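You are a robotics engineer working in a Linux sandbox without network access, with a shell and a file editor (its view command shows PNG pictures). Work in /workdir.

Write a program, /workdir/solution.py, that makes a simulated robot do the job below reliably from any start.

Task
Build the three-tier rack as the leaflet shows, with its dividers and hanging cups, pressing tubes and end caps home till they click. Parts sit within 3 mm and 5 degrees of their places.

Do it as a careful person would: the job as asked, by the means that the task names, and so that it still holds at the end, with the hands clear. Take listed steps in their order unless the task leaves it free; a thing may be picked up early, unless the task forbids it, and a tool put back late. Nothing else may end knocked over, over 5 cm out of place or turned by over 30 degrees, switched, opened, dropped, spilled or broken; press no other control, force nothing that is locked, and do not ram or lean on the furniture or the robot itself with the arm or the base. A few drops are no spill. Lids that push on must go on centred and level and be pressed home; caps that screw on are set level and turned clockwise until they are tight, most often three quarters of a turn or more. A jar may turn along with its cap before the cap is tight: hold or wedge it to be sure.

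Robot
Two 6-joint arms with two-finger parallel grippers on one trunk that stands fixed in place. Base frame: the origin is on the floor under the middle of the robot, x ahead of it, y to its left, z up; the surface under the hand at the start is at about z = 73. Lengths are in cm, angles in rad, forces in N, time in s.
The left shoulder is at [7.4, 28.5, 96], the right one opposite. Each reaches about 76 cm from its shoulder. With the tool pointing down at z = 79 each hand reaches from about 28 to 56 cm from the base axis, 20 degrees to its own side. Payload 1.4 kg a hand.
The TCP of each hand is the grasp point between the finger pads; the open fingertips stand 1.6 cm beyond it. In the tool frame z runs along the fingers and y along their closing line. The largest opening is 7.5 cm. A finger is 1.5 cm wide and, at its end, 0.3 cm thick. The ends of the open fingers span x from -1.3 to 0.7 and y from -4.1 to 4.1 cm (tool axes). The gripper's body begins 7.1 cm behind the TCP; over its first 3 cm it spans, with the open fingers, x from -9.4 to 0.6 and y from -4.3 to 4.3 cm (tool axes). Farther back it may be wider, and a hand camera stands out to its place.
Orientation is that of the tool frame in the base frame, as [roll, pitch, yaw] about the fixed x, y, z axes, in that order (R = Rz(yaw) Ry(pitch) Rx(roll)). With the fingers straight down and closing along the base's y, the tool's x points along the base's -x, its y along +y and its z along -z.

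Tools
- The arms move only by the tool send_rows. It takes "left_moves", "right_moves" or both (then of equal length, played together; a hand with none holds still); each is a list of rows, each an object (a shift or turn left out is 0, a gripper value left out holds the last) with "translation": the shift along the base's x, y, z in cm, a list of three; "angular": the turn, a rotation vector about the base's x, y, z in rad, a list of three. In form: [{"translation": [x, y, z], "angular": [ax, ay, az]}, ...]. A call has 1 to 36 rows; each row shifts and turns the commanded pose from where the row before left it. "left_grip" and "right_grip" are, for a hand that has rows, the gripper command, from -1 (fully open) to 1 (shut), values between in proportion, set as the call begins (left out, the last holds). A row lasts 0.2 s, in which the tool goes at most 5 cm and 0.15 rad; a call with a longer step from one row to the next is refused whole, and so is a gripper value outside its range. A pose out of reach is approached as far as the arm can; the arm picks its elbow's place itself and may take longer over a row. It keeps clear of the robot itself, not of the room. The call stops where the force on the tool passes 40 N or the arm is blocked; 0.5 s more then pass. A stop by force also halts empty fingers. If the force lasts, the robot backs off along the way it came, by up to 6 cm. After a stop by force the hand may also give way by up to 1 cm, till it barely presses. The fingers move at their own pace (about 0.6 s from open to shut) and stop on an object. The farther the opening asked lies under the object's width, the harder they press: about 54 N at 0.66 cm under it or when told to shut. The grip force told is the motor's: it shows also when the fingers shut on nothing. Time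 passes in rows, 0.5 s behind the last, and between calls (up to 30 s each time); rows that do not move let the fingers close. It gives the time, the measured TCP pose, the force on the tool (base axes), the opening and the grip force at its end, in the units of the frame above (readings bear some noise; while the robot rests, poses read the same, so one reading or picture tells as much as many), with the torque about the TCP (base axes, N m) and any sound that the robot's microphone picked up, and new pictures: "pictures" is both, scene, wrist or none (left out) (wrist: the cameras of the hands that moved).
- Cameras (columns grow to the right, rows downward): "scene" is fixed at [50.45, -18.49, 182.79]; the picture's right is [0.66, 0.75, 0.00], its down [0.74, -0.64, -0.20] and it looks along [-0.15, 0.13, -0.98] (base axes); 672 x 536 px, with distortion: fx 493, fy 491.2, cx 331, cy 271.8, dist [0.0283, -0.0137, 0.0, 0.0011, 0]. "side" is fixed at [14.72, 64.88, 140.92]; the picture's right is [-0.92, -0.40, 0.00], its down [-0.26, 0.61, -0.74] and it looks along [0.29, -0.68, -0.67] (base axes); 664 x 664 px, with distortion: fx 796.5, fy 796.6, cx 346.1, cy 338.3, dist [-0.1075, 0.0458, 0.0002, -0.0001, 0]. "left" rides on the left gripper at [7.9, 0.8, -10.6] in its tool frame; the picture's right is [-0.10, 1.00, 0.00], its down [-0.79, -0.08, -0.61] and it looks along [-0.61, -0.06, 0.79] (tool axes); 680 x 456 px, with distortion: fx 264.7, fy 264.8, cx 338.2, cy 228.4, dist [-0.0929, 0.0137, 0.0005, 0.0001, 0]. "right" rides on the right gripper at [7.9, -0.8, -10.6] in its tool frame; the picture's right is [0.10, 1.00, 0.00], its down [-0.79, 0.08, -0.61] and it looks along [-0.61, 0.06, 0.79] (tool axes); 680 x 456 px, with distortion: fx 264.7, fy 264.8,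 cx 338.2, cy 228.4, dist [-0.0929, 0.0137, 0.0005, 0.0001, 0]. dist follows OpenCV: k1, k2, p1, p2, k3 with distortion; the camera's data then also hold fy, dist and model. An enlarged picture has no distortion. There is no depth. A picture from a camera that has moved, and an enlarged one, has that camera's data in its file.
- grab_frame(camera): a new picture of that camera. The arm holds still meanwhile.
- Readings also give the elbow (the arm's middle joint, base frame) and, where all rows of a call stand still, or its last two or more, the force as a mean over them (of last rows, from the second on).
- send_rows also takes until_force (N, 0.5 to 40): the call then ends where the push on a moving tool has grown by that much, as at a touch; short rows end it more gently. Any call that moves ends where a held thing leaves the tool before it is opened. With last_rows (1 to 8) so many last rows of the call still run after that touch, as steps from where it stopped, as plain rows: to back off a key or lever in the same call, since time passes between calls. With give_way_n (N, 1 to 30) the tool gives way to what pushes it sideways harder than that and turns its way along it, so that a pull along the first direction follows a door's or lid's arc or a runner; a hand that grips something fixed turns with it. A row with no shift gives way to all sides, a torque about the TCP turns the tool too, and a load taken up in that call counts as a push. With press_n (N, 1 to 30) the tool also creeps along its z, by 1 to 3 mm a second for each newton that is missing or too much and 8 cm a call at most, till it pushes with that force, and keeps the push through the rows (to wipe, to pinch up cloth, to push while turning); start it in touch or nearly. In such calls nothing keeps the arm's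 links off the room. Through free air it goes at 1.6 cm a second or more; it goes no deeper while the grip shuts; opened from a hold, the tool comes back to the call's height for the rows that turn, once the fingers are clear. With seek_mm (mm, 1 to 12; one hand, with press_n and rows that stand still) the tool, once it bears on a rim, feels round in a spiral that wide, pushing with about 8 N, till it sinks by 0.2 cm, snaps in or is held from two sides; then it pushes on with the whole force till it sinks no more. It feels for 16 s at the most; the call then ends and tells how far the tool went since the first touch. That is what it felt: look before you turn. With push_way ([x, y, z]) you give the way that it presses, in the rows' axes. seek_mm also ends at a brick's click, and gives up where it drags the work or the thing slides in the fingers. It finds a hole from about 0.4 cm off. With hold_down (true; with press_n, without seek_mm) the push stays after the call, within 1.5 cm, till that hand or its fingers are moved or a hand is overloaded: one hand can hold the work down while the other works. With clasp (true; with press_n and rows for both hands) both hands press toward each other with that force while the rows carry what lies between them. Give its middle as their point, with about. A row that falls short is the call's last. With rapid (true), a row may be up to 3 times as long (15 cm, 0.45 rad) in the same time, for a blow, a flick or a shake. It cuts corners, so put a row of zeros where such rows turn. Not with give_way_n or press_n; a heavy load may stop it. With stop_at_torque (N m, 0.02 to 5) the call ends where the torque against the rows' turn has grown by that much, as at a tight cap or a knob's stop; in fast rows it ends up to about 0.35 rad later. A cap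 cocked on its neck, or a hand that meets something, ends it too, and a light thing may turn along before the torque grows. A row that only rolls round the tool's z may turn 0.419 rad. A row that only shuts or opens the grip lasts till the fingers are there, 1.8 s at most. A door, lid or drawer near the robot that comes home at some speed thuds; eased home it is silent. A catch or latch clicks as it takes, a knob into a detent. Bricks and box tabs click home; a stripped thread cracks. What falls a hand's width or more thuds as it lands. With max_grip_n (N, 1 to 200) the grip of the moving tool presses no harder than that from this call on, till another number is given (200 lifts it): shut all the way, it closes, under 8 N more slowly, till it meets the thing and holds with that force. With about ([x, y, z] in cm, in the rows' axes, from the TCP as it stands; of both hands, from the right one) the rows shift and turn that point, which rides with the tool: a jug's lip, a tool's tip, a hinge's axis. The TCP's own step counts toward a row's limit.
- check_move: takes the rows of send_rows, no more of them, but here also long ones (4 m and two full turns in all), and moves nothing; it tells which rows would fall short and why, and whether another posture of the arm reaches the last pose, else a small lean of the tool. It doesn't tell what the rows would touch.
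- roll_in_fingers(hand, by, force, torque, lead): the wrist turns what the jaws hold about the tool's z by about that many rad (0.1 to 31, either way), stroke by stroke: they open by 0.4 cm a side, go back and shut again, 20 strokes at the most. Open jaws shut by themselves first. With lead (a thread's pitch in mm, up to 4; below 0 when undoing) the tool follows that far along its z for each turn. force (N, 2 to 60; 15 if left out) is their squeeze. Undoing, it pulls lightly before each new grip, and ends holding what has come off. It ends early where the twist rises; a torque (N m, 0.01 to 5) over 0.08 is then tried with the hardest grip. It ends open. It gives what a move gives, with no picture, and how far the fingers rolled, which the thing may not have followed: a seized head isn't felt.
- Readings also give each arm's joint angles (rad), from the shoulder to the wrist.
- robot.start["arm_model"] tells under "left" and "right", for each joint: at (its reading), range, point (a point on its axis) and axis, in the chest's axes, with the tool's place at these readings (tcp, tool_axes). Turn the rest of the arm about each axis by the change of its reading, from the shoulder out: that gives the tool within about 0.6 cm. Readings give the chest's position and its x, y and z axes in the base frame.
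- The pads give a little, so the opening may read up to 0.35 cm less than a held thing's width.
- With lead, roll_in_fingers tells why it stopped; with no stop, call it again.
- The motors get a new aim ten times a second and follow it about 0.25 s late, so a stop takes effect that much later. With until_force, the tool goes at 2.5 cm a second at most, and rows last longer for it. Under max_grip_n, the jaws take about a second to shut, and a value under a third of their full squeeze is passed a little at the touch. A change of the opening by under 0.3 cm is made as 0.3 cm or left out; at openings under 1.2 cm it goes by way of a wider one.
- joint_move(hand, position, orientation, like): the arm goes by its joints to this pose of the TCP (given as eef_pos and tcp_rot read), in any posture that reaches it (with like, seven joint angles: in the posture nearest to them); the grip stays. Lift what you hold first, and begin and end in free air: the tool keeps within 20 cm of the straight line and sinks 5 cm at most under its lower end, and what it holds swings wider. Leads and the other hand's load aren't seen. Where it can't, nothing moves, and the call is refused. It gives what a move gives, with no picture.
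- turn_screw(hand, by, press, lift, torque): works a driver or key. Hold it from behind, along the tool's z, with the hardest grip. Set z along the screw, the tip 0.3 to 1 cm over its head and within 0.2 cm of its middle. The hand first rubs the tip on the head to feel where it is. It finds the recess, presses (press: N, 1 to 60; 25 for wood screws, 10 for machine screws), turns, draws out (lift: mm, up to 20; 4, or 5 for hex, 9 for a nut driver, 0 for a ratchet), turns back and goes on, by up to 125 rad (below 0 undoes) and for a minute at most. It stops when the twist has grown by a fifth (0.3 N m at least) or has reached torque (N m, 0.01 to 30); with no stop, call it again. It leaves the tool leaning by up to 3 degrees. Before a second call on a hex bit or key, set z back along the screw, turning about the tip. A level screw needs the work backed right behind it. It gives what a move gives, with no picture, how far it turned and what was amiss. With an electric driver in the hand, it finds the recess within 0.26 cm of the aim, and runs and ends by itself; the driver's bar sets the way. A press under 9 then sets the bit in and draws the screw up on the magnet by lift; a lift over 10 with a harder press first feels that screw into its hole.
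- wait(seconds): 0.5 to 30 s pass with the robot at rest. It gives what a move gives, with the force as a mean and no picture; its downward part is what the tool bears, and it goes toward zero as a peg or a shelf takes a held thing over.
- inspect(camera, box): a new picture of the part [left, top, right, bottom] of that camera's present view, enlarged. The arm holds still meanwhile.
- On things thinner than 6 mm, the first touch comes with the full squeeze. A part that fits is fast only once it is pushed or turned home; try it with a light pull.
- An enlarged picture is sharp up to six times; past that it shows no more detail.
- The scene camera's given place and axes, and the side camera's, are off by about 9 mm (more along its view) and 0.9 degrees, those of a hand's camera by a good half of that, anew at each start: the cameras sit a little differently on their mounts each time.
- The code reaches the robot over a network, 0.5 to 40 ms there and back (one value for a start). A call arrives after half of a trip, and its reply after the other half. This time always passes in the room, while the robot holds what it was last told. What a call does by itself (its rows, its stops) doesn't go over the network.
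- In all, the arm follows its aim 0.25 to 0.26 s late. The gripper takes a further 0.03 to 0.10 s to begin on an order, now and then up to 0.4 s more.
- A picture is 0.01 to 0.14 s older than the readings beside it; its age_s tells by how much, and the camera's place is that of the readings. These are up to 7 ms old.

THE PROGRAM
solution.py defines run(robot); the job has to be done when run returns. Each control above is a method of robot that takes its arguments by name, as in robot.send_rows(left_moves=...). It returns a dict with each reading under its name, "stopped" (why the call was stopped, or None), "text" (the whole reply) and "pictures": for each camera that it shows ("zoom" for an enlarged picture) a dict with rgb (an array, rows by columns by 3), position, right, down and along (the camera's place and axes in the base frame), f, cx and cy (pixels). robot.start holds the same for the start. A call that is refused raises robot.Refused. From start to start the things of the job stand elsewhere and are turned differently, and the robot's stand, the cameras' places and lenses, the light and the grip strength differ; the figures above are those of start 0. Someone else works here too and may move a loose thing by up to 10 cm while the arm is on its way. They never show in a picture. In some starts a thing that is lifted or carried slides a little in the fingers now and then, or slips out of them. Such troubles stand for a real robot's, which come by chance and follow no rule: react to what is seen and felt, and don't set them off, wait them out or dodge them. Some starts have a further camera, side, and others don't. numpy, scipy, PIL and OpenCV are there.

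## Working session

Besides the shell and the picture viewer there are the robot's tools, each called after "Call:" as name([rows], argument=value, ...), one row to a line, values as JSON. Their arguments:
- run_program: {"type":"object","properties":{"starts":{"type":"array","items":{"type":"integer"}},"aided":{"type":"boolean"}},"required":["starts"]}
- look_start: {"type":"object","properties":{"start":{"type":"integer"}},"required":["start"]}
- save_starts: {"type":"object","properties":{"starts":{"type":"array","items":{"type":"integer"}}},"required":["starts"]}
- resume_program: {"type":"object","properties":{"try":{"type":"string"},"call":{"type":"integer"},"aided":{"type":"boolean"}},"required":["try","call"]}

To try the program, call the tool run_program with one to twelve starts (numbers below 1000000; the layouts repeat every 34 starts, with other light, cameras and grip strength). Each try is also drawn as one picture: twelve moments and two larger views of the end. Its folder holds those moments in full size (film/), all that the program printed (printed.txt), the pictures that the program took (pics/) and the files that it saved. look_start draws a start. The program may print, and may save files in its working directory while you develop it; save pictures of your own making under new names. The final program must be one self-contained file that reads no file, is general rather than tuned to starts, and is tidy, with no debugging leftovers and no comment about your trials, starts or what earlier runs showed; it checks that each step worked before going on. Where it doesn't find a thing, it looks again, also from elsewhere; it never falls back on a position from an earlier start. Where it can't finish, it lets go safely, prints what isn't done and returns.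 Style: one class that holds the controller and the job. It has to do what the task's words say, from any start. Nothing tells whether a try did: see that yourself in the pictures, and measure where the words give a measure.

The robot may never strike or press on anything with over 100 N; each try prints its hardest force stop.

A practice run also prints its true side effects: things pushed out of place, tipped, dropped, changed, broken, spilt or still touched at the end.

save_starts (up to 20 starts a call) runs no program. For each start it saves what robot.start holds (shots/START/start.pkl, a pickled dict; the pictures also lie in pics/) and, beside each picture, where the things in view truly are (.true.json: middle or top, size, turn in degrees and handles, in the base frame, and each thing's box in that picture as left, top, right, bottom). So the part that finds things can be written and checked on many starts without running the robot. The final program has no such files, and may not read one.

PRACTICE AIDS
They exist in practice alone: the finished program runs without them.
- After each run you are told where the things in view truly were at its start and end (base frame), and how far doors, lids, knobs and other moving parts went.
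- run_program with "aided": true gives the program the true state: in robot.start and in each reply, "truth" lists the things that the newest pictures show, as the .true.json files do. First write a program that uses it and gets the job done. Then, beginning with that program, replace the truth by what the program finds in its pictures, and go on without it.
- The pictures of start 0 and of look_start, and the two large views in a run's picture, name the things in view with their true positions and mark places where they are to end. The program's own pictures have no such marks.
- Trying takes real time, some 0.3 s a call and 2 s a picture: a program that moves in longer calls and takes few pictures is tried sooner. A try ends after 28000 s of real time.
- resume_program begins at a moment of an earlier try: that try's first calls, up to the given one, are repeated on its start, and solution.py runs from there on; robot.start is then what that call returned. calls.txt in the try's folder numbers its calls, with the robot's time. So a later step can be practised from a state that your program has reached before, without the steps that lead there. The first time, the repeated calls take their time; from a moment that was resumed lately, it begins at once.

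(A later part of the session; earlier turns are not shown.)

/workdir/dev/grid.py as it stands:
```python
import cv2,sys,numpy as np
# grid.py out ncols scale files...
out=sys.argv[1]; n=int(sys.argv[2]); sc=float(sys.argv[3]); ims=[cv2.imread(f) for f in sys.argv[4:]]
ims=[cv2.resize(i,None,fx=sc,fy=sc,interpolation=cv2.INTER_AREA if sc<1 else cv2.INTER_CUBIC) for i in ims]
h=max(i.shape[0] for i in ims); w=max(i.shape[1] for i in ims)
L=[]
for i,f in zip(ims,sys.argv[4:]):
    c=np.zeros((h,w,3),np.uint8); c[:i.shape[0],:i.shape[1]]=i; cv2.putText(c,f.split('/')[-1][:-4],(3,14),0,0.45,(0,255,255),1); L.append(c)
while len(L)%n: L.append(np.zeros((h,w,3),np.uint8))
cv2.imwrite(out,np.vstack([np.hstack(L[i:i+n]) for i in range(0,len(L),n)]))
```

View /workdir/runs/018_start0/film.png

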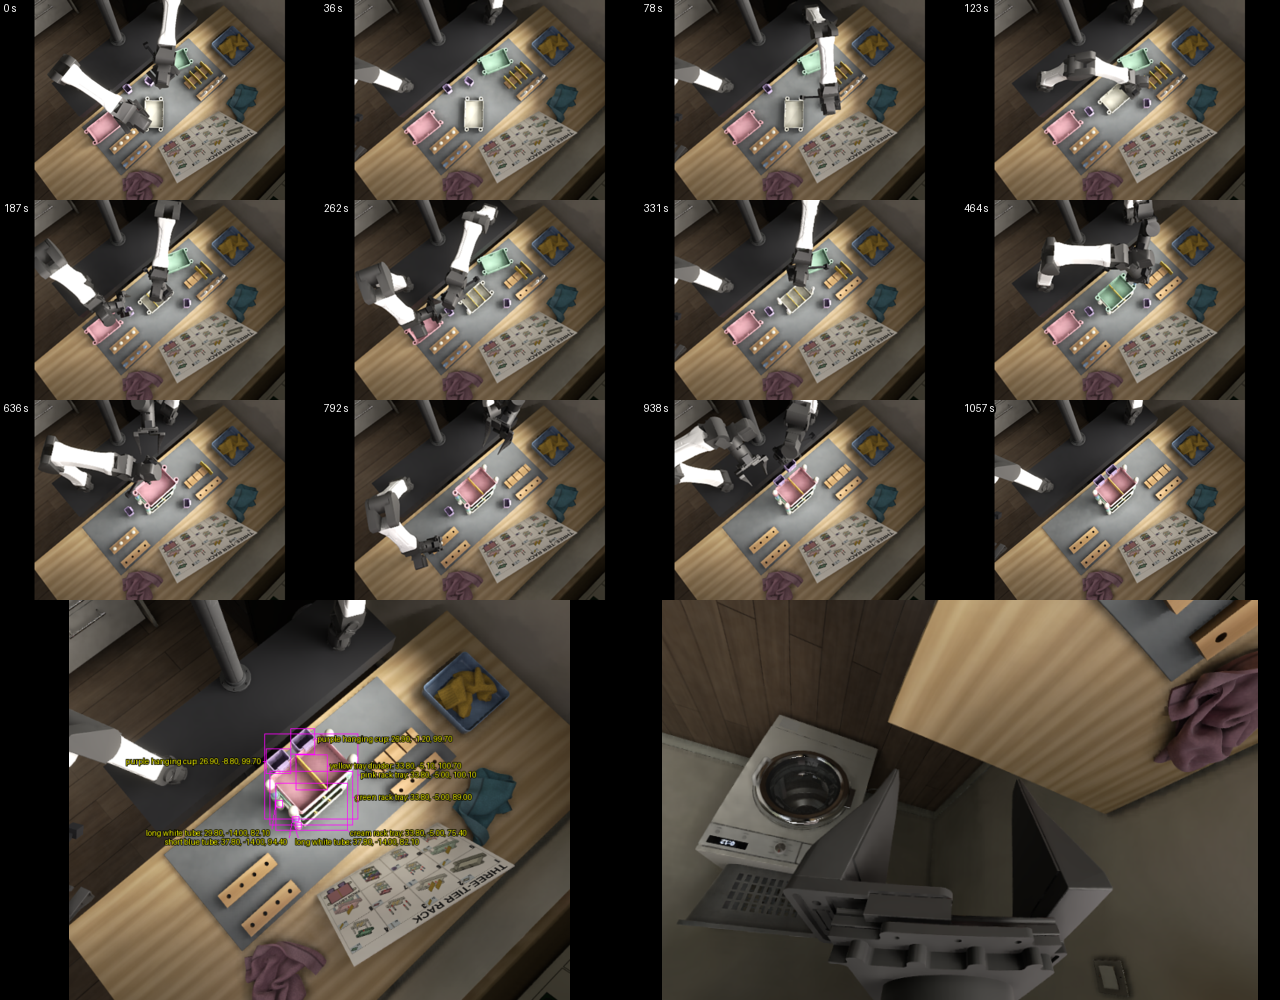

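```bash
cd /workdir && for n in 0 1 3 4 7 8; do echo == $n; grep -E "TROUBLE|AGAIN|NOROUTE|SURVEY|seated|cpu|Trace" runs/018_start$n/log.txt | cut -c1-170; done
```

```text
== 0
  31    50 SURVEY missing []
 108   174 seated divider [ 0.193 -0.005 -0.037] [-0.003 -0.011 -0.02 ]
 132   202 seated divider [-0.013 -0.025 -0.004] [ 0.004 -0.002 -0.003]
 257   378 seated green tray [-0.039 -0.014  0.031] [ 0.004 -0.     0.002]
 290   426 seated divider [-0.094 -0.044  0.052] [ 0.011 -0.013 -0.008]
 422   642 seated pink tray [-0.038 -0.043  0.085] [-0.001  0.002 -0.003]
 450   690 seated divider [0.092 0.013 0.038] [-0.003  0.019 -0.031]
 572   894 seated cup [0.244 0.012 0.018] [-0.02   0.005 -0.001]
 604   958 seated cup [-0.345 -0.032 -0.004] [-0.032  0.007 -0.036]
 607   961 seated cup [-0.363 -0.225 -0.012] [-0.033  0.001  0.025]
 607   961 TROUBLE the cup does not sit in its place
 634  1011 seated cup [ 0.011 -0.298  0.042] [-0.041 -0.008  0.005]
 637  1013 seated cup [ 0.141 -0.513 -0.05 ] [-0.038 -0.007 -0.01 ]
 637  1013 TROUBLE the cup does not sit in its place
 666  1038 seated cup [-0.074 -0.286  0.032] [-0.04  -0.006  0.003]
 669  1040 seated cup [-0.132  0.049 -0.027] [-0.002  0.001 -0.019]
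 672  1057 cpu 60.044
== 1
  30    48 SURVEY missing []
 110   167 seated divider [-0.008  0.025  0.023] [0.001 0.005 0.   ]
 125   184 AGAIN divider
 137   194 AGAIN divider
 143   202 AGAIN divider
 144   203 TROUBLE the divider does not go in
 154   214 AGAIN divider
 160   221 AGAIN divider
 166   228 AGAIN divider
 167   230 TROUBLE the divider does not go in
 177   240 AGAIN divider
 186   249 AGAIN divider
 192   256 AGAIN divider
 193   258 TROUBLE the divider does not go in
 203   268 AGAIN divider
 212   276 AGAIN divider
 218   284 AGAIN divider
 219   286 TROUBLE the divider does not go in
 229   296 AGAIN divider
 238   304 AGAIN divider
 244   312 AGAIN divider
 245   314 TROUBLE the divider does not go in
 246   320 cpu 19.002
== 3
  31    46 SURVEY missing []
  66   104 TROUBLE no grasp takes the cap to its place
 123   181 seated divider [0.032 0.031 0.025] [ 0.001 -0.033 -0.006]
 140   203 AGAIN divider
 153   217 seated divider [ 0.016  0.11  -0.013] [ 0.013 -0.011 -0.004]
 202   292 AGAIN white tube
 219   303 AGAIN white tube
 229   311 AGAIN white tube
 230   312 TROUBLE the white tube does not go in
 247   324 AGAIN white tube
 344   465 seated green tray [-0.049 -0.011  0.031] [ 0.003  0.    -0.001]
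 369   497 seated divider [0.009 0.044 0.021] [ 0.002 -0.004  0.008]
 498   700 seated pink tray [-0.13  -0.231  0.045] [-0.004 -0.    -0.006]
 500   700 seated pink tray [-0.09  -0.146  0.035] [-0.003  0.    -0.001]
 528   752 seated divider [-0.222 -0.087  0.033] [-0.01  -0.041 -0.012]
 665   977 seated cup [-0.176  0.051  0.017] [-0.019  0.003 -0.001]
 694  1033 seated cup [ 0.179 -0.114 -0.04 ] [-0.023 -0.001  0.002]
 696  1047 cpu 52.582
== 4
  30    46 SURVEY missing []
  93   141 seated divider [-0.047  0.052 -0.071] [-0.004  0.01   0.002]
 113   172 AGAIN divider
 129   187 seated divider [-0.215 -0.079  0.025] [-0.005  0.082  0.018]
 131   187 seated divider [-0.265 -0.074  0.017] [-0.004  0.087  0.016]
 131   187 TROUBLE the divider does not sit in its place
 142   197 TROUBLE the rack is not where it was
 200   280 cpu 25.984
== 7
  29    48 SURVEY missing []
 107   169 seated divider [-0.031  0.024  0.011] [-0.003  0.004 -0.003]
 126   203 AGAIN divider
 138   213 AGAIN divider
 145   218 AGAIN divider
 146   219 TROUBLE the divider does not go in
 165   251 seated divider [-0.016  0.     0.005] [-0.004 -0.004 -0.003]
 304   469 seated green tray [0.035 0.039 0.049] [-0.003 -0.003 -0.004]
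 330   511 seated divider [0.028 0.098 0.132] [0.01  0.    0.001]
 464   725 seated pink tray [-0.02   0.001  0.058] [ 0.003  0.002 -0.002]
 492   772 seated divider [-0.065  0.079 -0.069] [-0.002  0.011 -0.006]
 622   989 seated cup [ 0.066  0.07  -0.007] [ 0.021 -0.002 -0.006]
 625  1002 TROUBLE the cup is not where it was
 657  1063 seated cup [0.064 0.048 0.003] [ 0.019 -0.01  -0.008]
 659  1078 cpu 45.409
== 8
  33    52 SURVEY missing []
 110   173 seated divider [-0.069  0.036 -0.02 ] [-0.002  0.012 -0.001]
 136   216 seated divider [-0.048  0.046 -0.007] [0.002 0.015 0.001]
 258   419 seated green tray [-0.013  0.016  0.046] [-0.003 -0.    -0.001]
 284   462 seated divider [0.008 0.021 0.076] [ 0.002 -0.005  0.002]
 290   471 TROUBLE the fingers do not get to the blue tube
 296   480 TROUBLE the fingers do not get to the blue tube
 302   488 TROUBLE the fingers do not get to the blue tube
 308   497 TROUBLE the fingers do not get to the blue tube
 313   503 TROUBLE the fingers do not get to the blue tube
 315   515 cpu 21.837
```

```bash
cd /workdir && cat dev/src/d_parts.py && sed -n 1,400p dev/src/e_core.py
```

```text
# ---------------------------------------------------------------- the kit

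HOOKS = [pose((x, 7.2, TRAY_HEIGHT - 4.62), np.pi * UP) for x in (-4, 4)]


def grasps(places, yaws, tilts, width, deep=0.3, cost=0.0, turn=(0, 0, 0), play=2.0):
    """(tool pose, width, opening, cost) for each place, which lies deep beyond the TCP."""
    return [(pose(place, np.multiply(turn, DEG)) @ downward(yaw * DEG, tilt * DEG) @ pose((0, 0, -deep)),
             width, width + play, cost + ((tilt - 15) / 60) ** 2)
            for place, yaw, tilt in product(places, yaws, tilts)]


def kind(body, turns, holds, way, force, rest=np.eye(4), ribs=()):
    """A kind of part.

    turns are the poses in which it looks the same, and holds its grasps. It
    goes into its seat through the poses of way, and clicks at less than force
    if that is not zero. By itself it lies on the mat as rest has it.
    """
    points, opening = hand_skin(1)
    own = [(np.eye(4), body), *ribs]
    holds = [hold for hold in holds
             if clearance(apply(hold[0], points + opening * (hold[1] + 1.2)), own).min() > 0.3]
    tools, widths, openings, costs = map(np.array, zip(*holds))
    return dict(shape=body, skin=skin(body.points, 1.0), turns=np.array(turns), way=way, force=force,
                rest=rest, grasps=Record(tools=tools, widths=widths, openings=openings, costs=costs))


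def spins(count):
    return [pose(turn=UP * 2 * np.pi * k / count) for k in range(count)]


def raised(*heights):
    return [pose(height * UP) for height in heights]


def on_side(radius, middle):
    return pose((-middle, 0, radius), (0, np.pi / 2, 0))


def tray_kind(ribs, between):
    """It is taken by an end wall, or by a long wall between the dividers' ribs."""
    tilts = range(-20, 51, 10)
    holds = grasps([(7.875, 0, 2.7)], (90, -90), tilts, 0.25)
    for x, (sign, yaw) in product(between, ((1, 0), (-1, 180))):
        holds += grasps([(sign * x, 5.375, 2.7)], [yaw], tilts, 0.25, cost=abs(x) / 10)
    ribs = [fence(pose((x, 5, 0)), (-0.55, -1, 0), (0.55, 0.3, 3.4)) for x in ribs]
    return kind(tray_shape(), spins(2), holds, raised(1.9, 0.2), 0, ribs=ribs)


def tube_kind(length):
    holds = grasps([(0, 0, length - 2)], [0], range(-60, 91, 10), 1.6)
    holds += grasps([(0, 0, length - 2), (0, 0, length / 2)], [0], range(-90, 91, 10), 1.6, 1.05, 1.0)
    return kind(tube_shape(length), spins(24), holds, raised(2.1, 0.6), 32, on_side(0.8, length / 2))


def cap_kind():
    """It is taken by its head; lying in a tight spot, also with little play or by its two ends."""
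    holds = []
    for tilt in range(-50, 91, 10):
        low = 0.6 * np.cos(tilt * DEG) + 0.6 * abs(np.sin(tilt * DEG))
        holds += grasps([(0, 0, 0.3 + low)], [0], [tilt], 2.1, 1.0)
        holds += grasps([(0, 0, 0.3 + low)], [0], [tilt], 2.1, 1.15, 1.5, play=0.9) if tilt > 20 else []
    for play, cost in (2, 1), (0.9, 2):
        holds += grasps([(0, 0, 0.3)], (0, 180), [0], 3.0, 1.15, cost, (90, 0, 0), play)
    return kind(cap_shape(), spins(24), holds, raised(1.8, 0.4), 32, on_side(1.05, 0.6))


def divider_kind():
    """It has little play, so one corner goes in first and feels for the wall."""
    holds = grasps([(0, 0, 3)], [90], range(-30, 61, 10), 0.4)
    holds += grasps([(0, -2.5, 3)], [90], range(20, 61, 10), 0.4, cost=0.5)
    way = [pose((0, -y, z), (tilt * DEG, 0, 0)) @ pose((0, 5.15, 0)) for y, z, tilt in
           ((5.0, 3.8, 8), (5.0, 2.0, 8), (5.5, 2.0, 8), (5.5, 1.9, 0), (5.25, 0.2, 0))]
    return kind(slab_shape(0.2, 5.15, 4, 0.03), spins(2), holds, way, 0, on_side(0.2, 2))


def cup_kind():
    tilts = range(-30, 61, 10)
    holds = grasps([(0, -0.3, 3.5)], (90, -90), tilts, 5.0)
    for sign in (1, -1):
        holds += grasps([(-0.6 * sign, -1.575, 4.0)], [90 - 90 * sign], tilts, 0.25, cost=0.5)
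        holds += grasps([(x, -0.35 * sign, 4.0) for x in (2.385, -2.385)], [90 * sign], tilts, 0.25, 0.9, 1.0)
    way = [pose(place) for place in ((0, -1.2, 2.3), (0, 0.25, 2.3), (0, 0.25, 0.7), (0, 0.1, 0.1))]
    return kind(cup_shape(), spins(1), holds, way, 0)


def holder_kind(a, height, floor, turn, carries):
    """Its edges leave out what its four parts may hide."""
    body, places = slab_shape(a, 9.2, height), np.array([-6.9, -2.3, 2.3, 6.9])
    body.edges = body.edges[abs(body.edges[:, 1, None] - places).min(1) > 1]
    return dict(shape=body, turns=spins(2), rest=np.eye(4), carries=carries,
                slots=np.array([pose((0, y, floor), turn * UP) for y in places]))


def kit():
    """Each kind of part with its number and its tint, in the order in which to look for them."""
    return {"green tray": (1, "green", tray_kind([0], (2.8, -3.6))), "pink tray": (1, "pink", tray_kind([0], (2.8, -3.6))),
            "cream tray": (1, "cream white", tray_kind((-2.7, 2.7), [-0.5])), "cup": (2, "purple", cup_kind()),
            "holder": (3, "wood", holder_kind(2.2, 1.8, 1.8, 0, ["white tube", "blue tube", "cap"])),
            "divider holder": (1, "wood yellow", holder_kind(2.5, 1.6, 0.6, np.pi / 2, ["divider"])),
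            "divider": (4, "yellow", divider_kind()), "blue tube": (4, "blue", tube_kind(7.5)),
            "white tube": (4, "cream white", tube_kind(10)), "cap": (4, "cream", cap_kind())}


# ---------------------------------------------------------------- the controller and the job

REACH = np.array([45, 45, 35, 25, 20, 14])
STIFFNESS = np.array([8000, 8000, 8000, 1000, 1000, 1000])
STILL = {"translation": [0, 0, 0]}
OPEN, BACK, LIFT = 7.5, 6.0, 4.0
RESTING = 0.2, 0.2, 0.01, 0.002, 0.002, 0.02
GUESSED = 0.4, 0.4, 0.02, 0.004, 0.004, 0.1
SHIFTED = 0.8, 0.8, 0.1, 0.01, 0.01, 0.1
SLIPPED = 0.4, 0.3, 0.4, 0.04, 0.08, 0.04
IN_HOLDER = 0.08, 0.08, 0.02, 0.005, 0.005, 0.005
SEATED = 0.02, 0.02, 0.02, 0.005, 0.005, 0.005


class RackBuilder:
    """Trouble in a step is raised as RuntimeError; the step is then tried anew."""

    def __init__(self, robot):
        self.robot, self.reading, self.clicked = robot, robot.start, False
        self.rng = np.random.default_rng(0)
        self.nodes, self.cov = [], np.zeros((0, 0))
        self.kit, self.parts = kit(), []
        self.missing = [self.node(np.eye(4), np.zeros(6), name=name, tint=tint, done=False, cargo=[], **fields)
                        for name, (count, tint, fields) in self.kit.items() for _ in range(count)]
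        self.base, = (part for part in self.missing if part.name == "cream tray")
        self.trouble, self.variety = None, 0
        self.deck = fence(np.eye(4), (-15, -44, 76), (15, 44, 90))
        self.fences = [fence(np.eye(4), (15, -80, 0), (90, 80, 14))]
        self.table = self.node(pose(TABLE * UP), np.zeros(6), name="mat", shape=shape(
            [loft(block(*MAT, -0.3, 0)[1:], 1.0)], corners((-200, -200, -20), (200, 200, 0))))
        self.arms = [self.new_arm(name) for name in ("left", "right")]
        scene = robot.start["pictures"]["scene"]
        self.scene = self.node(camera_pose(scene), (0.6, 0.6, 1.2, 0.012, 0.012, 0.012),
                               name="scene", view=lens(scene))

    def new_arm(self, name):
        arm = self.node(np.eye(4), np.zeros(6), **vars(arm_model(self.robot.start, name)))
        arm.q = arm.aim = self.joints(arm)
        arm.sag = np.zeros(6)
        arm.bias, arm.bias_slot = np.zeros(6), self.grow((0.015, 0.015, 0.015, 0.03, 0.05, 0.05))
        picture = self.robot.start["pictures"][name]
        arm.mount = inv(forward(arm, arm.q)) @ camera_pose(picture)
        arm.eye = self.node(arm.mount, (0.3, 0.3, 0.6, 0.006, 0.006, 0.006), arm, name=name, view=lens(picture))
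        arm.width = arm.opening = self.reading[name + "_width"]
        arm.load = None
        arm.limbs = limb_shapes(arm)
        arm.skins = [skin(limb.points, 4) for limb in arm.limbs]
        return arm

    def other(self, arm):
        return self.arms[arm is self.arms[0]]

    # ------------------------------------------------------------ the estimate

    def grow(self, spread):
        """Adds six states to the filter."""
        n = len(self.cov)
        self.cov = np.pad(self.cov, (0, 6))
        self.cov[n:, n:] = np.diag(np.square(spread))
        return slice(n, n + 6)

    def node(self, local, spread, parent=None, **fields):
        """An uncertain pose, local to a parent; its states are a twist in its own axes."""
        self.nodes.append(Record(local=local, parent=parent, slot=self.grow(spread), bias=None, **fields))
        return self.nodes[-1]

    def where(self, node):
        if node is None:
            return np.eye(4)
        base = self.where(node.parent) if node.bias is None else forward(node, node.q + node.bias)
        return base @ node.local

    def rates(self, node):
        """A node's twist in the base frame per unit of each state."""
        if node is None:
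            return np.zeros((6, len(self.cov)))
        J = self.rates(node.parent)
        J[:, node.slot] = adjoint(self.where(node))
        if node.bias is not None:
            J[:, node.bias_slot] = joint_rates(node, node.q + node.bias)
        return J

    def relative(self, node, other):
        """A node's pose in another's axes, and its twist there per unit of each state."""
        T = self.where(node)
        return inv(self.where(other)) @ T, adjoint(inv(T)) @ (self.rates(node) - self.rates(other))

    def update(self, H, info, pull, floor):
        """Takes in what is known of the twist H @ states, and trusts it no finer than floor."""
        gain = self.cov @ H.T @ inv(np.eye(6) + info @ (H @ self.cov @ H.T + floor))
        step = gain @ pull
        self.cov -= gain @ info @ H @ self.cov
        self.cov = (self.cov + self.cov.T) / 2
        for node in self.nodes:
            node.local = node.local @ pose(*step[node.slot].reshape(2, 3))
        for arm in self.arms:
            arm.bias = arm.bias + step[arm.bias_slot]

    def doubt(self, node, spread):
        """A covariance from spreads along the tool's axes, or the base's about the node's middle."""
        T, arm = self.where(node), node.parent or node
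        axes = pose(apply(T, node.shape.centre)) if arm.bias is None else self.where(arm)
        A = adjoint(inv(T) @ axes) * spread
        return A @ A.T

    def loosen(self, node, spread, keep=1.0):
        self.cov[node.slot] *= keep
        self.cov[:, node.slot] *= keep
        self.cov[node.slot, node.slot] += self.doubt(node, spread)

    def attach(self, node, parent):
        """From now on the node rides with this parent."""
        node.local, H = self.relative(node, parent)
        node.parent = parent
        F = np.eye(len(self.cov))
        F[node.slot] = H
        self.cov = F @ self.cov @ F.T

    def put(self, node, parent, local, spread):
        """Forgets the node's past and starts from a new pose."""
        node.parent, node.local = parent, local
        self.loosen(node, spread, keep=0)

    def follow(self, arm, q):
        """Takes new joint readings; the farther the arm has gone, the less its last small error holds."""
        way = norm(REACH * (q - arm.q))
        if way > 0.01:
            keep = 0.97 * np.exp(-way / 40)
            arm.q, arm.local = q, pose(*keep * twist(arm.local).reshape(2, 3))
            spread = np.sqrt(1 - keep ** 2) * np.repeat((0.15, 0.005), 3)
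            self.loosen(arm, spread, keep)

    # ------------------------------------------------------------ looking

    def robot_shapes(self, arm, q=None):
        """The (pose, shape) pairs of an arm, with its hand last."""
        q = arm.q + arm.bias if q is None else q
        hand = forward(arm, q) @ arm.local, hand_shape(round(arm.width, 1), arm.side)
        return list(zip(links(arm.screws, q)[1:4], arm.limbs)) + [hand]

    def blockers(self, eye, but=None):
        """What may hide things from a camera, as (pose in its axes, solids)."""
        things = [(self.where(part), part.shape.solids) for part in self.parts if part is not but]
        things.append((self.deck[0], self.deck[1].solids))
        for arm in self.arms:
            shapes = [(T, body.solids) for T, body in self.robot_shapes(arm)]
            things += [(shapes[-1][0], shapes[-1][1][:-2])] if arm.eye is eye else shapes
        back = inv(self.where(eye))
        return [(back @ T, solids) for T, solids in things]

    def picture(self, eye, points=None):
        """A new picture, enlarged to show the points; None if they are out of view."""
        if points is None:
            reply = self.robot.grab_frame(camera=eye.name)
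        else:
            X, size = apply(inv(self.where(eye)), points), eye.view.size
            u = project(eye.view, X[X[:, 2] > 2]).clip(0, size)
            if len(u) == 0 or np.ptp(u, axis=0).min() < 2:
                return None
            least = max(1 / 6, 0.028 * eye.view.f[0] / X[:, 2].mean())
            half = size / 2 * min(max(*np.ptp(u, axis=0) / size, least), 1)
            middle = np.clip((u.min(0) + u.max(0)) / 2, half, size - half)
            reply = self.robot.inspect(camera=eye.name, box=np.r_[middle - half, middle + half].astype(int).tolist())
        picture, = reply["pictures"].values()
        if eye.parent is not None:
            self.follow(eye.parent, inverse(eye.parent, camera_pose(picture) @ inv(eye.parent.mount)))
        return Record(eye=eye, **vars(lens(picture)))

    def fit(self, view, part, spread=0):
        """Fits a part to a picture with some more doubt, without changing the estimate."""
        prior, H = self.relative(part, view.eye)
        floor = np.diag(np.repeat((0.012, 0.0012), 3) ** 2)
        others = self.blockers(view.eye, part)
        fit = fit_shape(view, prior, H @ self.cov @ H.T + floor + self.doubt(part, spread), part.shape.edges,
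                        self.where(part)[2, :3], lambda T: [(T, part.shape.solids)] + others)
        return fit and Record(H=H, floor=floor, **vars(fit))

    def refine(self, view, part):
        """Updates the estimate if the part shows about where it should, and tells whether it did."""
        fit = self.fit(view, part)
        if fit is None:
            return False
        if fit.quality < 0.8 or fit.surprise > 4:
            spread = SHIFTED if part.parent is self.table else SLIPPED
            wide = self.fit(view, part, spread)
            if wide and wide.quality > max(fit.quality + (0.08 if fit.surprise < 4 else -0.02), 0.6):
                self.loosen(part, spread)
                fit = wide
        if fit.quality < 0.55 or fit.surprise > 7:
            return False
        self.update(fit.H, fit.info, fit.pull, fit.floor)
        return True

    def look(self, eye, *parts, margin=1.5):
        """One picture of the parts; tells of each whether it showed."""
        points = np.vstack([apply(self.where(part), part.shape.box) for part in parts])
        view = self.picture(eye, (points[:, None] + corners([-margin] * 3, [margin] * 3)).reshape(-1, 3))
        return [view is not None and self.refine(view, part) for part in parts]

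    def see_fingers(self, arm):
        """Finds how a hand's camera sits from the fingers' outline."""
        view = self.picture(arm.eye)
        prior, H = self.relative(arm, arm.eye)
        floor = np.diag(np.repeat((0.05, 0.01), 3) ** 2)
        fit = fit_shape(view, prior, H @ self.cov @ H.T, finger_edges(arm.width), np.zeros(3), lambda T: [])
        if fit is None or fit.quality < 0.7:
            return False
        self.update(H, fit.info, fit.pull, floor)
        return True

    # ------------------------------------------------------------ planning

    def obstacles(self, arm, but=None, other=True):
        """What an arm has to keep off, as (pose, shape) pairs."""
        things = [(self.where(part), part.shape) for part in self.parts + [self.table]
                  if part.parent is not arm and part is not but]
        things += [self.deck] + [(self.where(self.table) @ T, body) for T, body in self.fences]
        return things + (self.robot_shapes(self.other(arm)) if other else [])

    def bulk(self, arm):
        """Points on the hand and on its load, in tool axes."""
        points, opening = hand_skin(arm.side)
        load = [apply(arm.load.local, arm.load.skin)] if arm.load else []
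        return np.vstack([points + opening * arm.width] + load)

    def room(self, arm, q, hand, obstacles, margin=0.0):
        """The clearance of an arm at each of the true joint angles q.

        With margin, a point loses that share of its distance from the fingertips.
        """
        moved = links(arm.screws, q)
        upper = arm.skins[0][arm.skins[0][:, 2] > arm.points[1, 2] + 8]
        tools = moved[5] @ arm.home
        points = [carried(T, p) for T, p in zip(moved[1:4], [upper] + arm.skins[1:])]
        points = np.concatenate(points + [carried(tools, hand)], 1)
        room = clearance(points, obstacles)
        if margin:
            room -= margin * np.clip(norm(points - tools[:, None, :3, 3], axis=-1) - 2.5, 0, 15)
        return room.min(1)

    def route(self, arm, goal):
        """Joint angles between which straight moves lead clear of everything to the goal, or None."""
        hand, obstacles = self.bulk(arm), self.obstacles(arm)
        ends = np.array([arm.q + arm.bias, goal])
        T = forward(arm, ends)
        near = [shifted(E, way * d) for E in T for d in (2, 5, 9, 14)
                for way in (UP, -E[:3, 2], UP - E[:3, 2], (-1, 0, 0.3) * np.ones(3))]
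        spots = np.r_[ends, inverse(arm, np.array(near))]
        for count in (20, 80, 250, 500):
            mix = ends[0] + self.rng.uniform(-0.2, 1.2, (count, 1)).clip(0, 1) * (goal - ends[0])
            noise = self.rng.normal(size=mix.shape) * self.rng.uniform(0.05, min(0.1 + count / 400, 0.6), (count, 1))
            high = forward(arm, mix + noise)
            high[:, :3, 3] += self.rng.uniform((-8, 0, 0), (2, 0, 22), (count, 3))
            spots = np.r_[spots, inverse(arm, high)]
            room = self.room(arm, spots, hand, obstacles)
            keep = (np.arange(len(spots)) < 2) | ((strain(arm, spots) < 1) & (room > 1.2))
            spots, room = spots[keep], room[keep]
            way = norm(REACH * (spots[:, None] - spots), axis=-1)
            cost = way * (1 + way * count / 5000) + 10 + 4 * (6 - room[:, None] - room)
            free = np.zeros(way.shape, bool)
            for _ in range(100 + count):
                before = dijkstra(cost, indices=1, return_predecessors=True)[1]
                path = [0]
                while path[-1] > 1 or len(path) == 1:
                    path.append(before[path[-1]])
                if path[-1] < 0:
                    break
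                for a, b in zip(path, path[1:]):
                    if not free[a, b]:
                        t = np.linspace(0, 1, int(way[a, b] / 2.5) + 3)[1:-1]
                        need = np.minimum(room[a] + 0.1 * t * way[a, b], room[b] + 0.1 * (1 - t) * way[a, b])
                        q = spots[a] + t[:, None] * (spots[b] - spots[a])
                        free[a, b] = (self.room(arm, q, hand, obstacles) > np.minimum(need - 0.4, 2.3)).all()
                    if not free[a, b]:
                        cost[a, b] = cost[b, a] = np.inf
                        break
                else:
                    return spots[path[1:]]
        return None

    # ------------------------------------------------------------ moving

    def joints(self, arm):
        return np.array(self.reading[arm.name + "_joint angles"])[JOINTS]

    def take_reading(self, reading):
        self.reading = reading
        self.clicked |= any(sound in str(reading.get("heard")) for sound in ("snap", "click"))
        for arm in self.arms:
            arm.width = reading[arm.name + "_width"]
            if abs(self.joints(arm) - arm.q).max() > 0.004:
                self.follow(arm, self.joints(arm))

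    def send(self, arm, aims, rest=0, **options):
        """Commands a run of joint angles as rows."""
        T = forward(arm, np.vstack([arm.aim, aims]))
        rows = [{"translation": shift.tolist(), "angular": turn.tolist()}
                for shift, turn in map(gap, T, T[1:])] + [STILL] * rest
        for k in range(0, len(rows), 36):
            self.take_reading(self.robot.send_rows(**{arm.name + "_moves": rows[k:k + 36]}, **options))
            self.follow(arm, self.joints(arm))
            if self.reading["stopped"]:
                arm.aim, arm.sag = arm.q, np.zeros(6)
                raise RuntimeError(f"the {arm.name} arm was stopped: {self.reading['stopped']}")
        arm.aim = np.array(aims[-1])

    def legs(self, arm, path, speed=1.0):
        """Rows of joint angles through the path, easing in and out of each leg."""
        aims = []
        for a, b in zip([arm.aim, *path], path):
            T = forward(arm, np.linspace(a, b, 21))
            steps = norm(list(map(gap, T, T[1:])), axis=-1).max(0) * 20
            count = int(max(steps / (4.5, 0.135)) * np.pi / 2 / speed) + 2
            aims.append(a + (1 - np.cos(np.linspace(0, np.pi, count + 1)[1:, None])) / 2 * (b - a))
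        return np.vstack(aims)

    def aim_for(self, arm, T):
        """The joint readings at which the tool truly has pose T."""
        return inverse(arm, T @ inv(arm.local)) - arm.bias

    def drive(self, arm, q):
        """Goes round everything to the true joint angles q; tells whether there was a way."""
        path = self.route(arm, q)
        if path is None:
            return False
        arm.sag = np.zeros(6)
        self.send(arm, self.legs(arm, path - arm.bias), rest=1)
        if arm.load:
            self.loosen(arm.load, (0.1, 0.03, 0.1, 0.005, 0.02, 0.005))
        return True

    def travel(self, arm, T):
        """Goes to the tool pose T; an idle arm in the way makes room."""
        q, other = inverse(arm, T), self.other(arm)
        if other.load is None and self.room(arm, q[None], self.bulk(arm), self.robot_shapes(other))[0] < 2.9:
            self.park(other)
        if not (self.drive(arm, q) or other.load is None and self.park(other) and self.drive(arm, q)):
            raise RuntimeError(f"the {arm.name} arm finds no free way")

    def park(self, arm):
        """Takes an arm aside; tells whether it moved."""
        q = inverse(arm, shifted(downward(1.15 * arm.side, 0.35), (20, 60 * arm.side, 102)))
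        return abs(q - arm.bias - arm.q).max() > 0.1 and self.drive(arm, q)

    def glide(self, arm, *poses, pace=1.0):
        """Goes straight through tool poses; tells how far the tool ends from the last."""
        path = [forward(arm, arm.aim - arm.sag + arm.bias) @ arm.local]
        for T in poses:
            start, (shift, turn) = path[-1], gap(path[-1], T)
            count = int(max(norm(shift), 15 * norm(turn)) / pace) + 1
            path += [shifted(pose(turn=turn * t) @ shifted(start, -start[:3, 3]), start[:3, 3] + shift * t)
                     for t in np.linspace(0, 1, count + 1)[1:]]
        aims = self.aim_for(arm, np.array(path[1:]))
        if strain(arm, aims + arm.bias).max() > 1.35:
            raise RuntimeError(f"the {arm.name} arm does not reach that far")
        self.send(arm, aims + arm.sag, rest=1)
        return gap(poses[-1], self.where(arm))[0]

    def withdraw(self, arm):
        """Lifts a load clear, or opens the fingers a little and draws them back."""
        arm.sag = np.zeros(6)
        if arm.load:
            self.glide(arm, shifted(self.where(arm), LIFT * UP))
        else:
            self.grip(arm, max(arm.opening, arm.width))
            self.glide(arm, self.where(arm) @ pose((0, 0, -BACK)))

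    def trim(self, arm):
        """From now on, aims beyond the goal by what the joints now fall short."""
        arm.sag = np.clip(arm.aim - arm.q, -0.03, 0.03)

    def push(self, arm, T, point, force):
        """Strains the soft joints so that the tool, held at pose T, exerts a force at a point."""
        q = self.aim_for(arm, T)
        torque = joint_rates(arm, q + arm.bias).T @ np.r_[force, np.cross(point, force)]
        self.send(arm, self.legs(arm, [q + torque / STIFFNESS], 0.7), rest=1)

    def grip(self, arm, width):
        if width == 0 or abs(min(width, OPEN) - arm.width) > 0.15:
            self.send(arm, [arm.aim], **{arm.name + "_grip": 1 - min(width, OPEN) / 3.75})
```

```bash
cd /workdir && awk '$1>=96 && $1<=144' runs/018_start1/log.txt | cut -c1-190
```

```text
  96   153    fit left cream tray n 797 q 0.80 s 1.7 blur 1.6 [ 0.082 -0.075  0.033  0.     0.     0.002]
  96   153    fitW left cream tray n 796 q 0.87 s 0.2 blur 18.6 [ 0.092 -0.097  0.021  0.     0.     0.004]
  96   153    fit left divider n 116 q 0.77 s 0.3 blur 0.5 [ 0.002  0.002  0.003 -0.     0.001 -0.   ]
  96   153    fitW left divider n 84 q 0.42 s 1.8 blur 8.7 [ 0.008  0.052 -0.031  0.008 -0.065  0.001]
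  97   153    fit right cream tray n 535 q 0.82 s 0.3 blur 1.4 [ 0.007  0.006  0.004  0.    -0.     0.   ]
  97   153    fit right divider n 155 q 0.88 s 1.3 blur 1.0 [-0.021 -0.035  0.017  0.001 -0.001 -0.   ]
  98   154   glide left miss [-0.003  0.014  0.065] F [ 0.  0. -0.] dq [-5.  7. -2. -2. -1. -5.]
  99   154    fit left cream tray n 796 q 0.83 s 0.9 blur 1.3 [ 0.043 -0.011  0.009  0.     0.     0.001]
  99   154    fit left divider n 117 q 0.74 s 0.2 blur 0.5 [ 0.001  0.001  0.001 -0.     0.     0.   ]
  99   154    fitW left divider n 82 q 0.39 s 1.9 blur 8.6 [ 0.028  0.052 -0.037  0.006 -0.07   0.001]
 100   154    fit right cream tray n 538 q 0.84 s 0.7 blur 0.7 [-0.002 -0.01   0.002  0.    -0.     0.   ]
 100   154    fit right divider n 154 q 0.88 s 0.7 blur 0.7 [-0.002 -0.016 -0.004  0.001  0.    -0.001]
 101   157   glide left miss [ 0.119 -0.041 -0.062] F [0. 1. 0.] dq [-4.  5. -3.  5. -3. -4.]
 102   158   glide left miss [ 0.311 -0.078 -0.233] F [ 1. -2.  0.] dq [-1.  1. -4. 16. -1.  0.]
 103   160   glide left miss [ 0.171  0.048 -0.175] F [-0.  1.  1.] dq [ -3.  10. -16.  19.  -5.  -7.]
 104   162   glide left miss [ 0.066 -0.032 -0.015] F [-0.  0.  1.] dq [ -5.  11. -10.   9.  -3.  -8.]
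 105   163   push 3.0 at [-0.115  0.01  -0.075] z 77.249 F [-1. -1.  3.] {}
 106   164   push 0.0 at [-0.117 -0.146  0.117] z 77.366 F [ 2. -1.  0.] {}
 107   165   grip left 2.4 -> 2.39 0.1
 108   167   glide left miss [-0.069  0.233 -0.396] F [ 1. -0. -1.] dq [  3.  -1. -16.  14.   2.   5.]
 109   167    fit left cream tray n 781 q 0.88 s 1.3 blur 3.3 [-0.088  0.104  0.099  0.     0.001 -0.002]
 109   167    fit left divider n 171 q 0.81 s 1.0 blur 2.9 [-0.105 -0.029 -0.045 -0.009 -0.003 -0.   ]
 110   167    fit right cream tray n 730 q 0.82 s 0.4 blur 1.6 [ 0.003 -0.002  0.004  0.001 -0.    -0.   ]
 110   167    fit right divider n 131 q 0.84 s 1.0 blur 3.4 [ 0.005  0.052 -0.1    0.007  0.003  0.001]
 110   167 seated divider [-0.008  0.025  0.023] [0.001 0.005 0.   ]
 110   167 PICK divider left [41.316 25.827 77.424] z [ 0.171  0.004 -0.985] strain 0.0 cost 0.344 w 0.4 to [34.043  3.755 73.946 -0.     0.001 -1.569]
 110   167   grip left 2.4 -> 2.39 0.0
 112   171    fit left divider holder n 186 q 0.95 s 1.9 blur 4.6 [-0.034  0.192 -0.162  0.002  0.006  0.003]
 112   171    fit left divider n 175 q 0.91 s 0.2 blur 3.8 [-0.016  0.013  0.002  0.001 -0.    -0.   ]
 113   172   glide left miss [-0.027 -0.     0.175] F [-1. -0. -0.] dq [-1.  8. -4.  0. -2. -2.]
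 114   172    fit left divider holder n 171 q 0.94 s 0.9 blur 2.2 [-0.026  0.058  0.024  0.001  0.001  0.001]
 114   172    fit left divider n 174 q 0.95 s 0.2 blur 3.1 [-0.019  0.002 -0.002  0.     0.    -0.   ]
 115   174   glide left miss [-0.127 -0.004 -0.171] F [-1.  0.  0.] dq [-3.  5. -7.  2. -3. -2.]
 116   175   grip left 0 -> 0.3 59.7
 117   176   glide left miss [-0.174  0.004 -0.389] F [-1.  0. -1.] dq [-0. -6. -8.  9.  2. -0.]
 118   176    fit left divider n 111 q 0.61 s 2.8 blur 4.2 [-0.177  0.388 -0.07  -0.002  0.007 -0.012]
 118   176    fitW left divider n 89 q 0.58 s 3.5 blur 13.0 [-0.252  0.805  0.994 -0.09   0.027 -0.01 ]
 118   176 INSERT divider left [33.596  3.633 77.298] z [ 0.175 -0.004 -0.985] strain 0.0
 119   180   grip right 7.5 -> 7.49 0.0
 120   180    fit left cream tray n 803 q 0.83 s 0.4 blur 4.5 [-0.036 -0.025  0.031  0.001 -0.    -0.001]
 120   180    fit left divider n 110 q 0.40 s 0.3 blur 1.6 [-0.006  0.024 -0.004 -0.003 -0.     0.001]
 120   180    fitW left divider n 77 q 0.43 s 1.7 blur 10.0 [ 0.291 -0.204 -0.08  -0.01  -0.067 -0.011]
 121   180    fit right cream tray n 733 q 0.80 s 0.3 blur 2.0 [ 0.012 -0.004  0.006  0.    -0.    -0.   ]
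 121   180    fit right divider n 116 q 0.65 s 1.6 blur 4.1 [-0.012 -0.18   0.288  0.012 -0.002 -0.001]
 121   180    fitW right divider n 117 q 0.79 s 1.1 blur 9.1 [ 0.006 -0.34   0.286  0.012 -0.003  0.008]
 122   182   glide left miss [-0.167  0.053  0.058] F [-1. -0.  0.] dq [-3.  5. -5. -2. -1. -0.]
 123   182    fit left cream tray n 790 q 0.79 s 2.1 blur 1.7 [ 0.116 -0.085  0.014  0.001  0.     0.003]
 123   182    fitW left cream tray n 790 q 0.83 s 0.2 blur 19.0 [ 0.122 -0.097  0.006  0.001  0.     0.004]
 123   182    fit left divider n 112 q 0.80 s 1.0 blur 6.1 [ 0.138 -0.     0.016 -0.001 -0.001  0.017]
 124   182    fit right cream tray n 647 q 0.83 s 0.3 blur 0.7 [-0.004 -0.005  0.001  0.    -0.    -0.   ]
 124   182    fit right divider n 154 q 0.71 s 0.4 blur 0.7 [ 0.002 -0.01  -0.007  0.    -0.001 -0.   ]
 124   182    fitW right divider n 154 q 0.81 s 0.3 blur 9.0 [-0.047  0.023 -0.072  0.014  0.003 -0.005]
 125   184   glide left miss [ 0.028 -0.267  0.891] F [-2.  2.  6.] dq [ -3.  22.   9. -26.   9.   3.]
 125   184 AGAIN divider
 126   186   glide left miss [-0.203  0.059 -0.547] F [-0. -0. -2.] dq [ -1. -10.  -6.   1.   9.   1.]
 127   186    fit left cream tray n 782 q 0.85 s 0.5 blur 2.9 [-0.017 -0.032  0.033 -0.     0.     0.002]
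 127   186    fit left divider n 85 q 0.40 s 1.0 blur 5.5 [-0.053  0.048 -0.008  0.002 -0.024 -0.005]
 127   186    fitW left divider n 86 q 0.60 s 2.2 blur 10.6 [ 0.389  0.044  0.043  0.004 -0.096 -0.055]
 128   186    fit right cream tray n 533 q 0.86 s 0.6 blur 1.7 [-0.004  0.005  0.002  0.     0.    -0.002]
 128   186    fit right divider n 117 q 0.91 s 0.7 blur 7.1 [-0.002 -0.039 -0.018 -0.005  0.     0.   ]
 129   187   glide left miss [ 0.254 -0.008  0.47 ] F [-1.  1.  0.] dq [  2.   6. -12.   9.   8.   8.]
 130   187    fit left cream tray n 795 q 0.86 s 1.6 blur 2.1 [-0.045  0.115 -0.007  0.001 -0.    -0.003]
 130   187    fit left divider n 86 q 0.58 s 0.2 blur 0.7 [ 0.007  0.004  0.001 -0.    -0.001 -0.001]
 130   187    fitW left divider n 82 q 0.57 s 0.4 blur 9.9 [ 0.06  -0.016  0.039 -0.018 -0.006 -0.009]
 131   187    fit right cream tray n 701 q 0.82 s 0.3 blur 1.3 [ 0.003  0.012  0.007  0.    -0.     0.   ]
 131   187    fit right divider n 154 q 0.84 s 0.7 blur 0.8 [ 0.003 -0.015  0.018 -0.003 -0.     0.   ]
 132   189   glide left miss [ 0.089 -0.02   0.077] F [-2.  3. -0.] dq [ 2.  5. -6.  3.  4.  0.]
 133   189    fit left cream tray n 791 q 0.84 s 0.6 blur 1.5 [ 0.025  0.004  0.02   0.001 -0.001 -0.001]
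 133   189    fit left divider n 85 q 0.60 s 0.2 blur 0.6 [ 0.005  0.003  0.001 -0.    -0.001 -0.001]
 133   189    fitW left divider n 86 q 0.63 s 0.3 blur 9.9 [ 0.026 -0.006  0.007 -0.016 -0.005 -0.003]
 134   189    fit right cream tray n 659 q 0.82 s 0.3 blur 0.6 [-0.001 -0.003 -0.001  0.    -0.    -0.   ]
 134   189    fit right divider n 154 q 0.84 s 0.7 blur 0.6 [-0.001 -0.013  0.015 -0.     0.     0.001]
 135   191   glide left miss [ 0.042 -0.016  0.063] F [ 0. -0. -1.] dq [ 1.  6. -6.  3.  1.  0.]
 136   192   glide left miss [ 0.275  0.025 -0.155] F [ 2. -1. -0.] dq [ 6.  1. -7. 16. -0.  7.]
 137   194   glide left miss [0.248 0.005 1.081] F [-3.  1.  6.] dq [ -4.  31.  -1. -15. -20.  -6.]
 137   194 AGAIN divider
 138   196   glide left miss [-0.09   0.102 -0.371] F [-0. -0. -1.] dq [  2. -10.   1.  -4.   4.  -2.]
 139   196    fit left cream tray n 787 q 0.82 s 0.6 blur 3.9 [-0.009  0.079  0.031  0.001  0.     0.002]
 139   196    fit left divider n 85 q 0.54 s 0.3 blur 3.0 [ 0.014  0.023  0.011  0.    -0.002 -0.002]
 139   196    fitW left divider n 83 q 0.60 s 0.3 blur 10.4 [ 0.052 -0.01   0.042 -0.015 -0.005 -0.008]
 140   196    fit right cream tray n 584 q 0.86 s 0.1 blur 1.9 [-0.004 -0.007  0.     0.    -0.     0.   ]
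 140   196    fit right divider n 154 q 0.84 s 0.5 blur 2.8 [ 0.009 -0.015  0.017 -0.001 -0.002  0.005]
 141   198   glide left miss [-0.045  0.035  0.47 ] F [0. 1. 0.] dq [ -1.   4.  -1. -12.  -2.   2.]
 142   199   glide left miss [0.343 0.049 0.232] F [ 2. -0.  0.] dq [ 4. -3. -1.  4. -9.  5.]
 143   202   glide left miss [0.213 0.025 1.047] F [-1.  1.  4.] dq [ -2.  22.  -6.  -9. -16.  -2.]
 143   202 AGAIN divider
 144   203   glide left miss [-0.004  0.013  0.011] F [ 1. -1.  0.] dq [ 3. -7. -4.  2.  6.  6.]
 144   203 TROUBLE the divider does not go in
```

```bash
cd /workdir && ls runs/018_start1/ | head -20; python3 dev/grid.py dev/g.png 3 0.75 runs/018_start1/ov/{0114,0118,0123,0124,0133,0134}.jpg; python3 -c "
import cv2;print(cv2.imread('/workdir/runs/018_start1/ov/0123.jpg').shape)"
```

```text
calls.txt
film
film.png
fric.txt
log.txt
ov
pics
printed.txt
solution.py
survey.pkl
(455, 680, 3)
```

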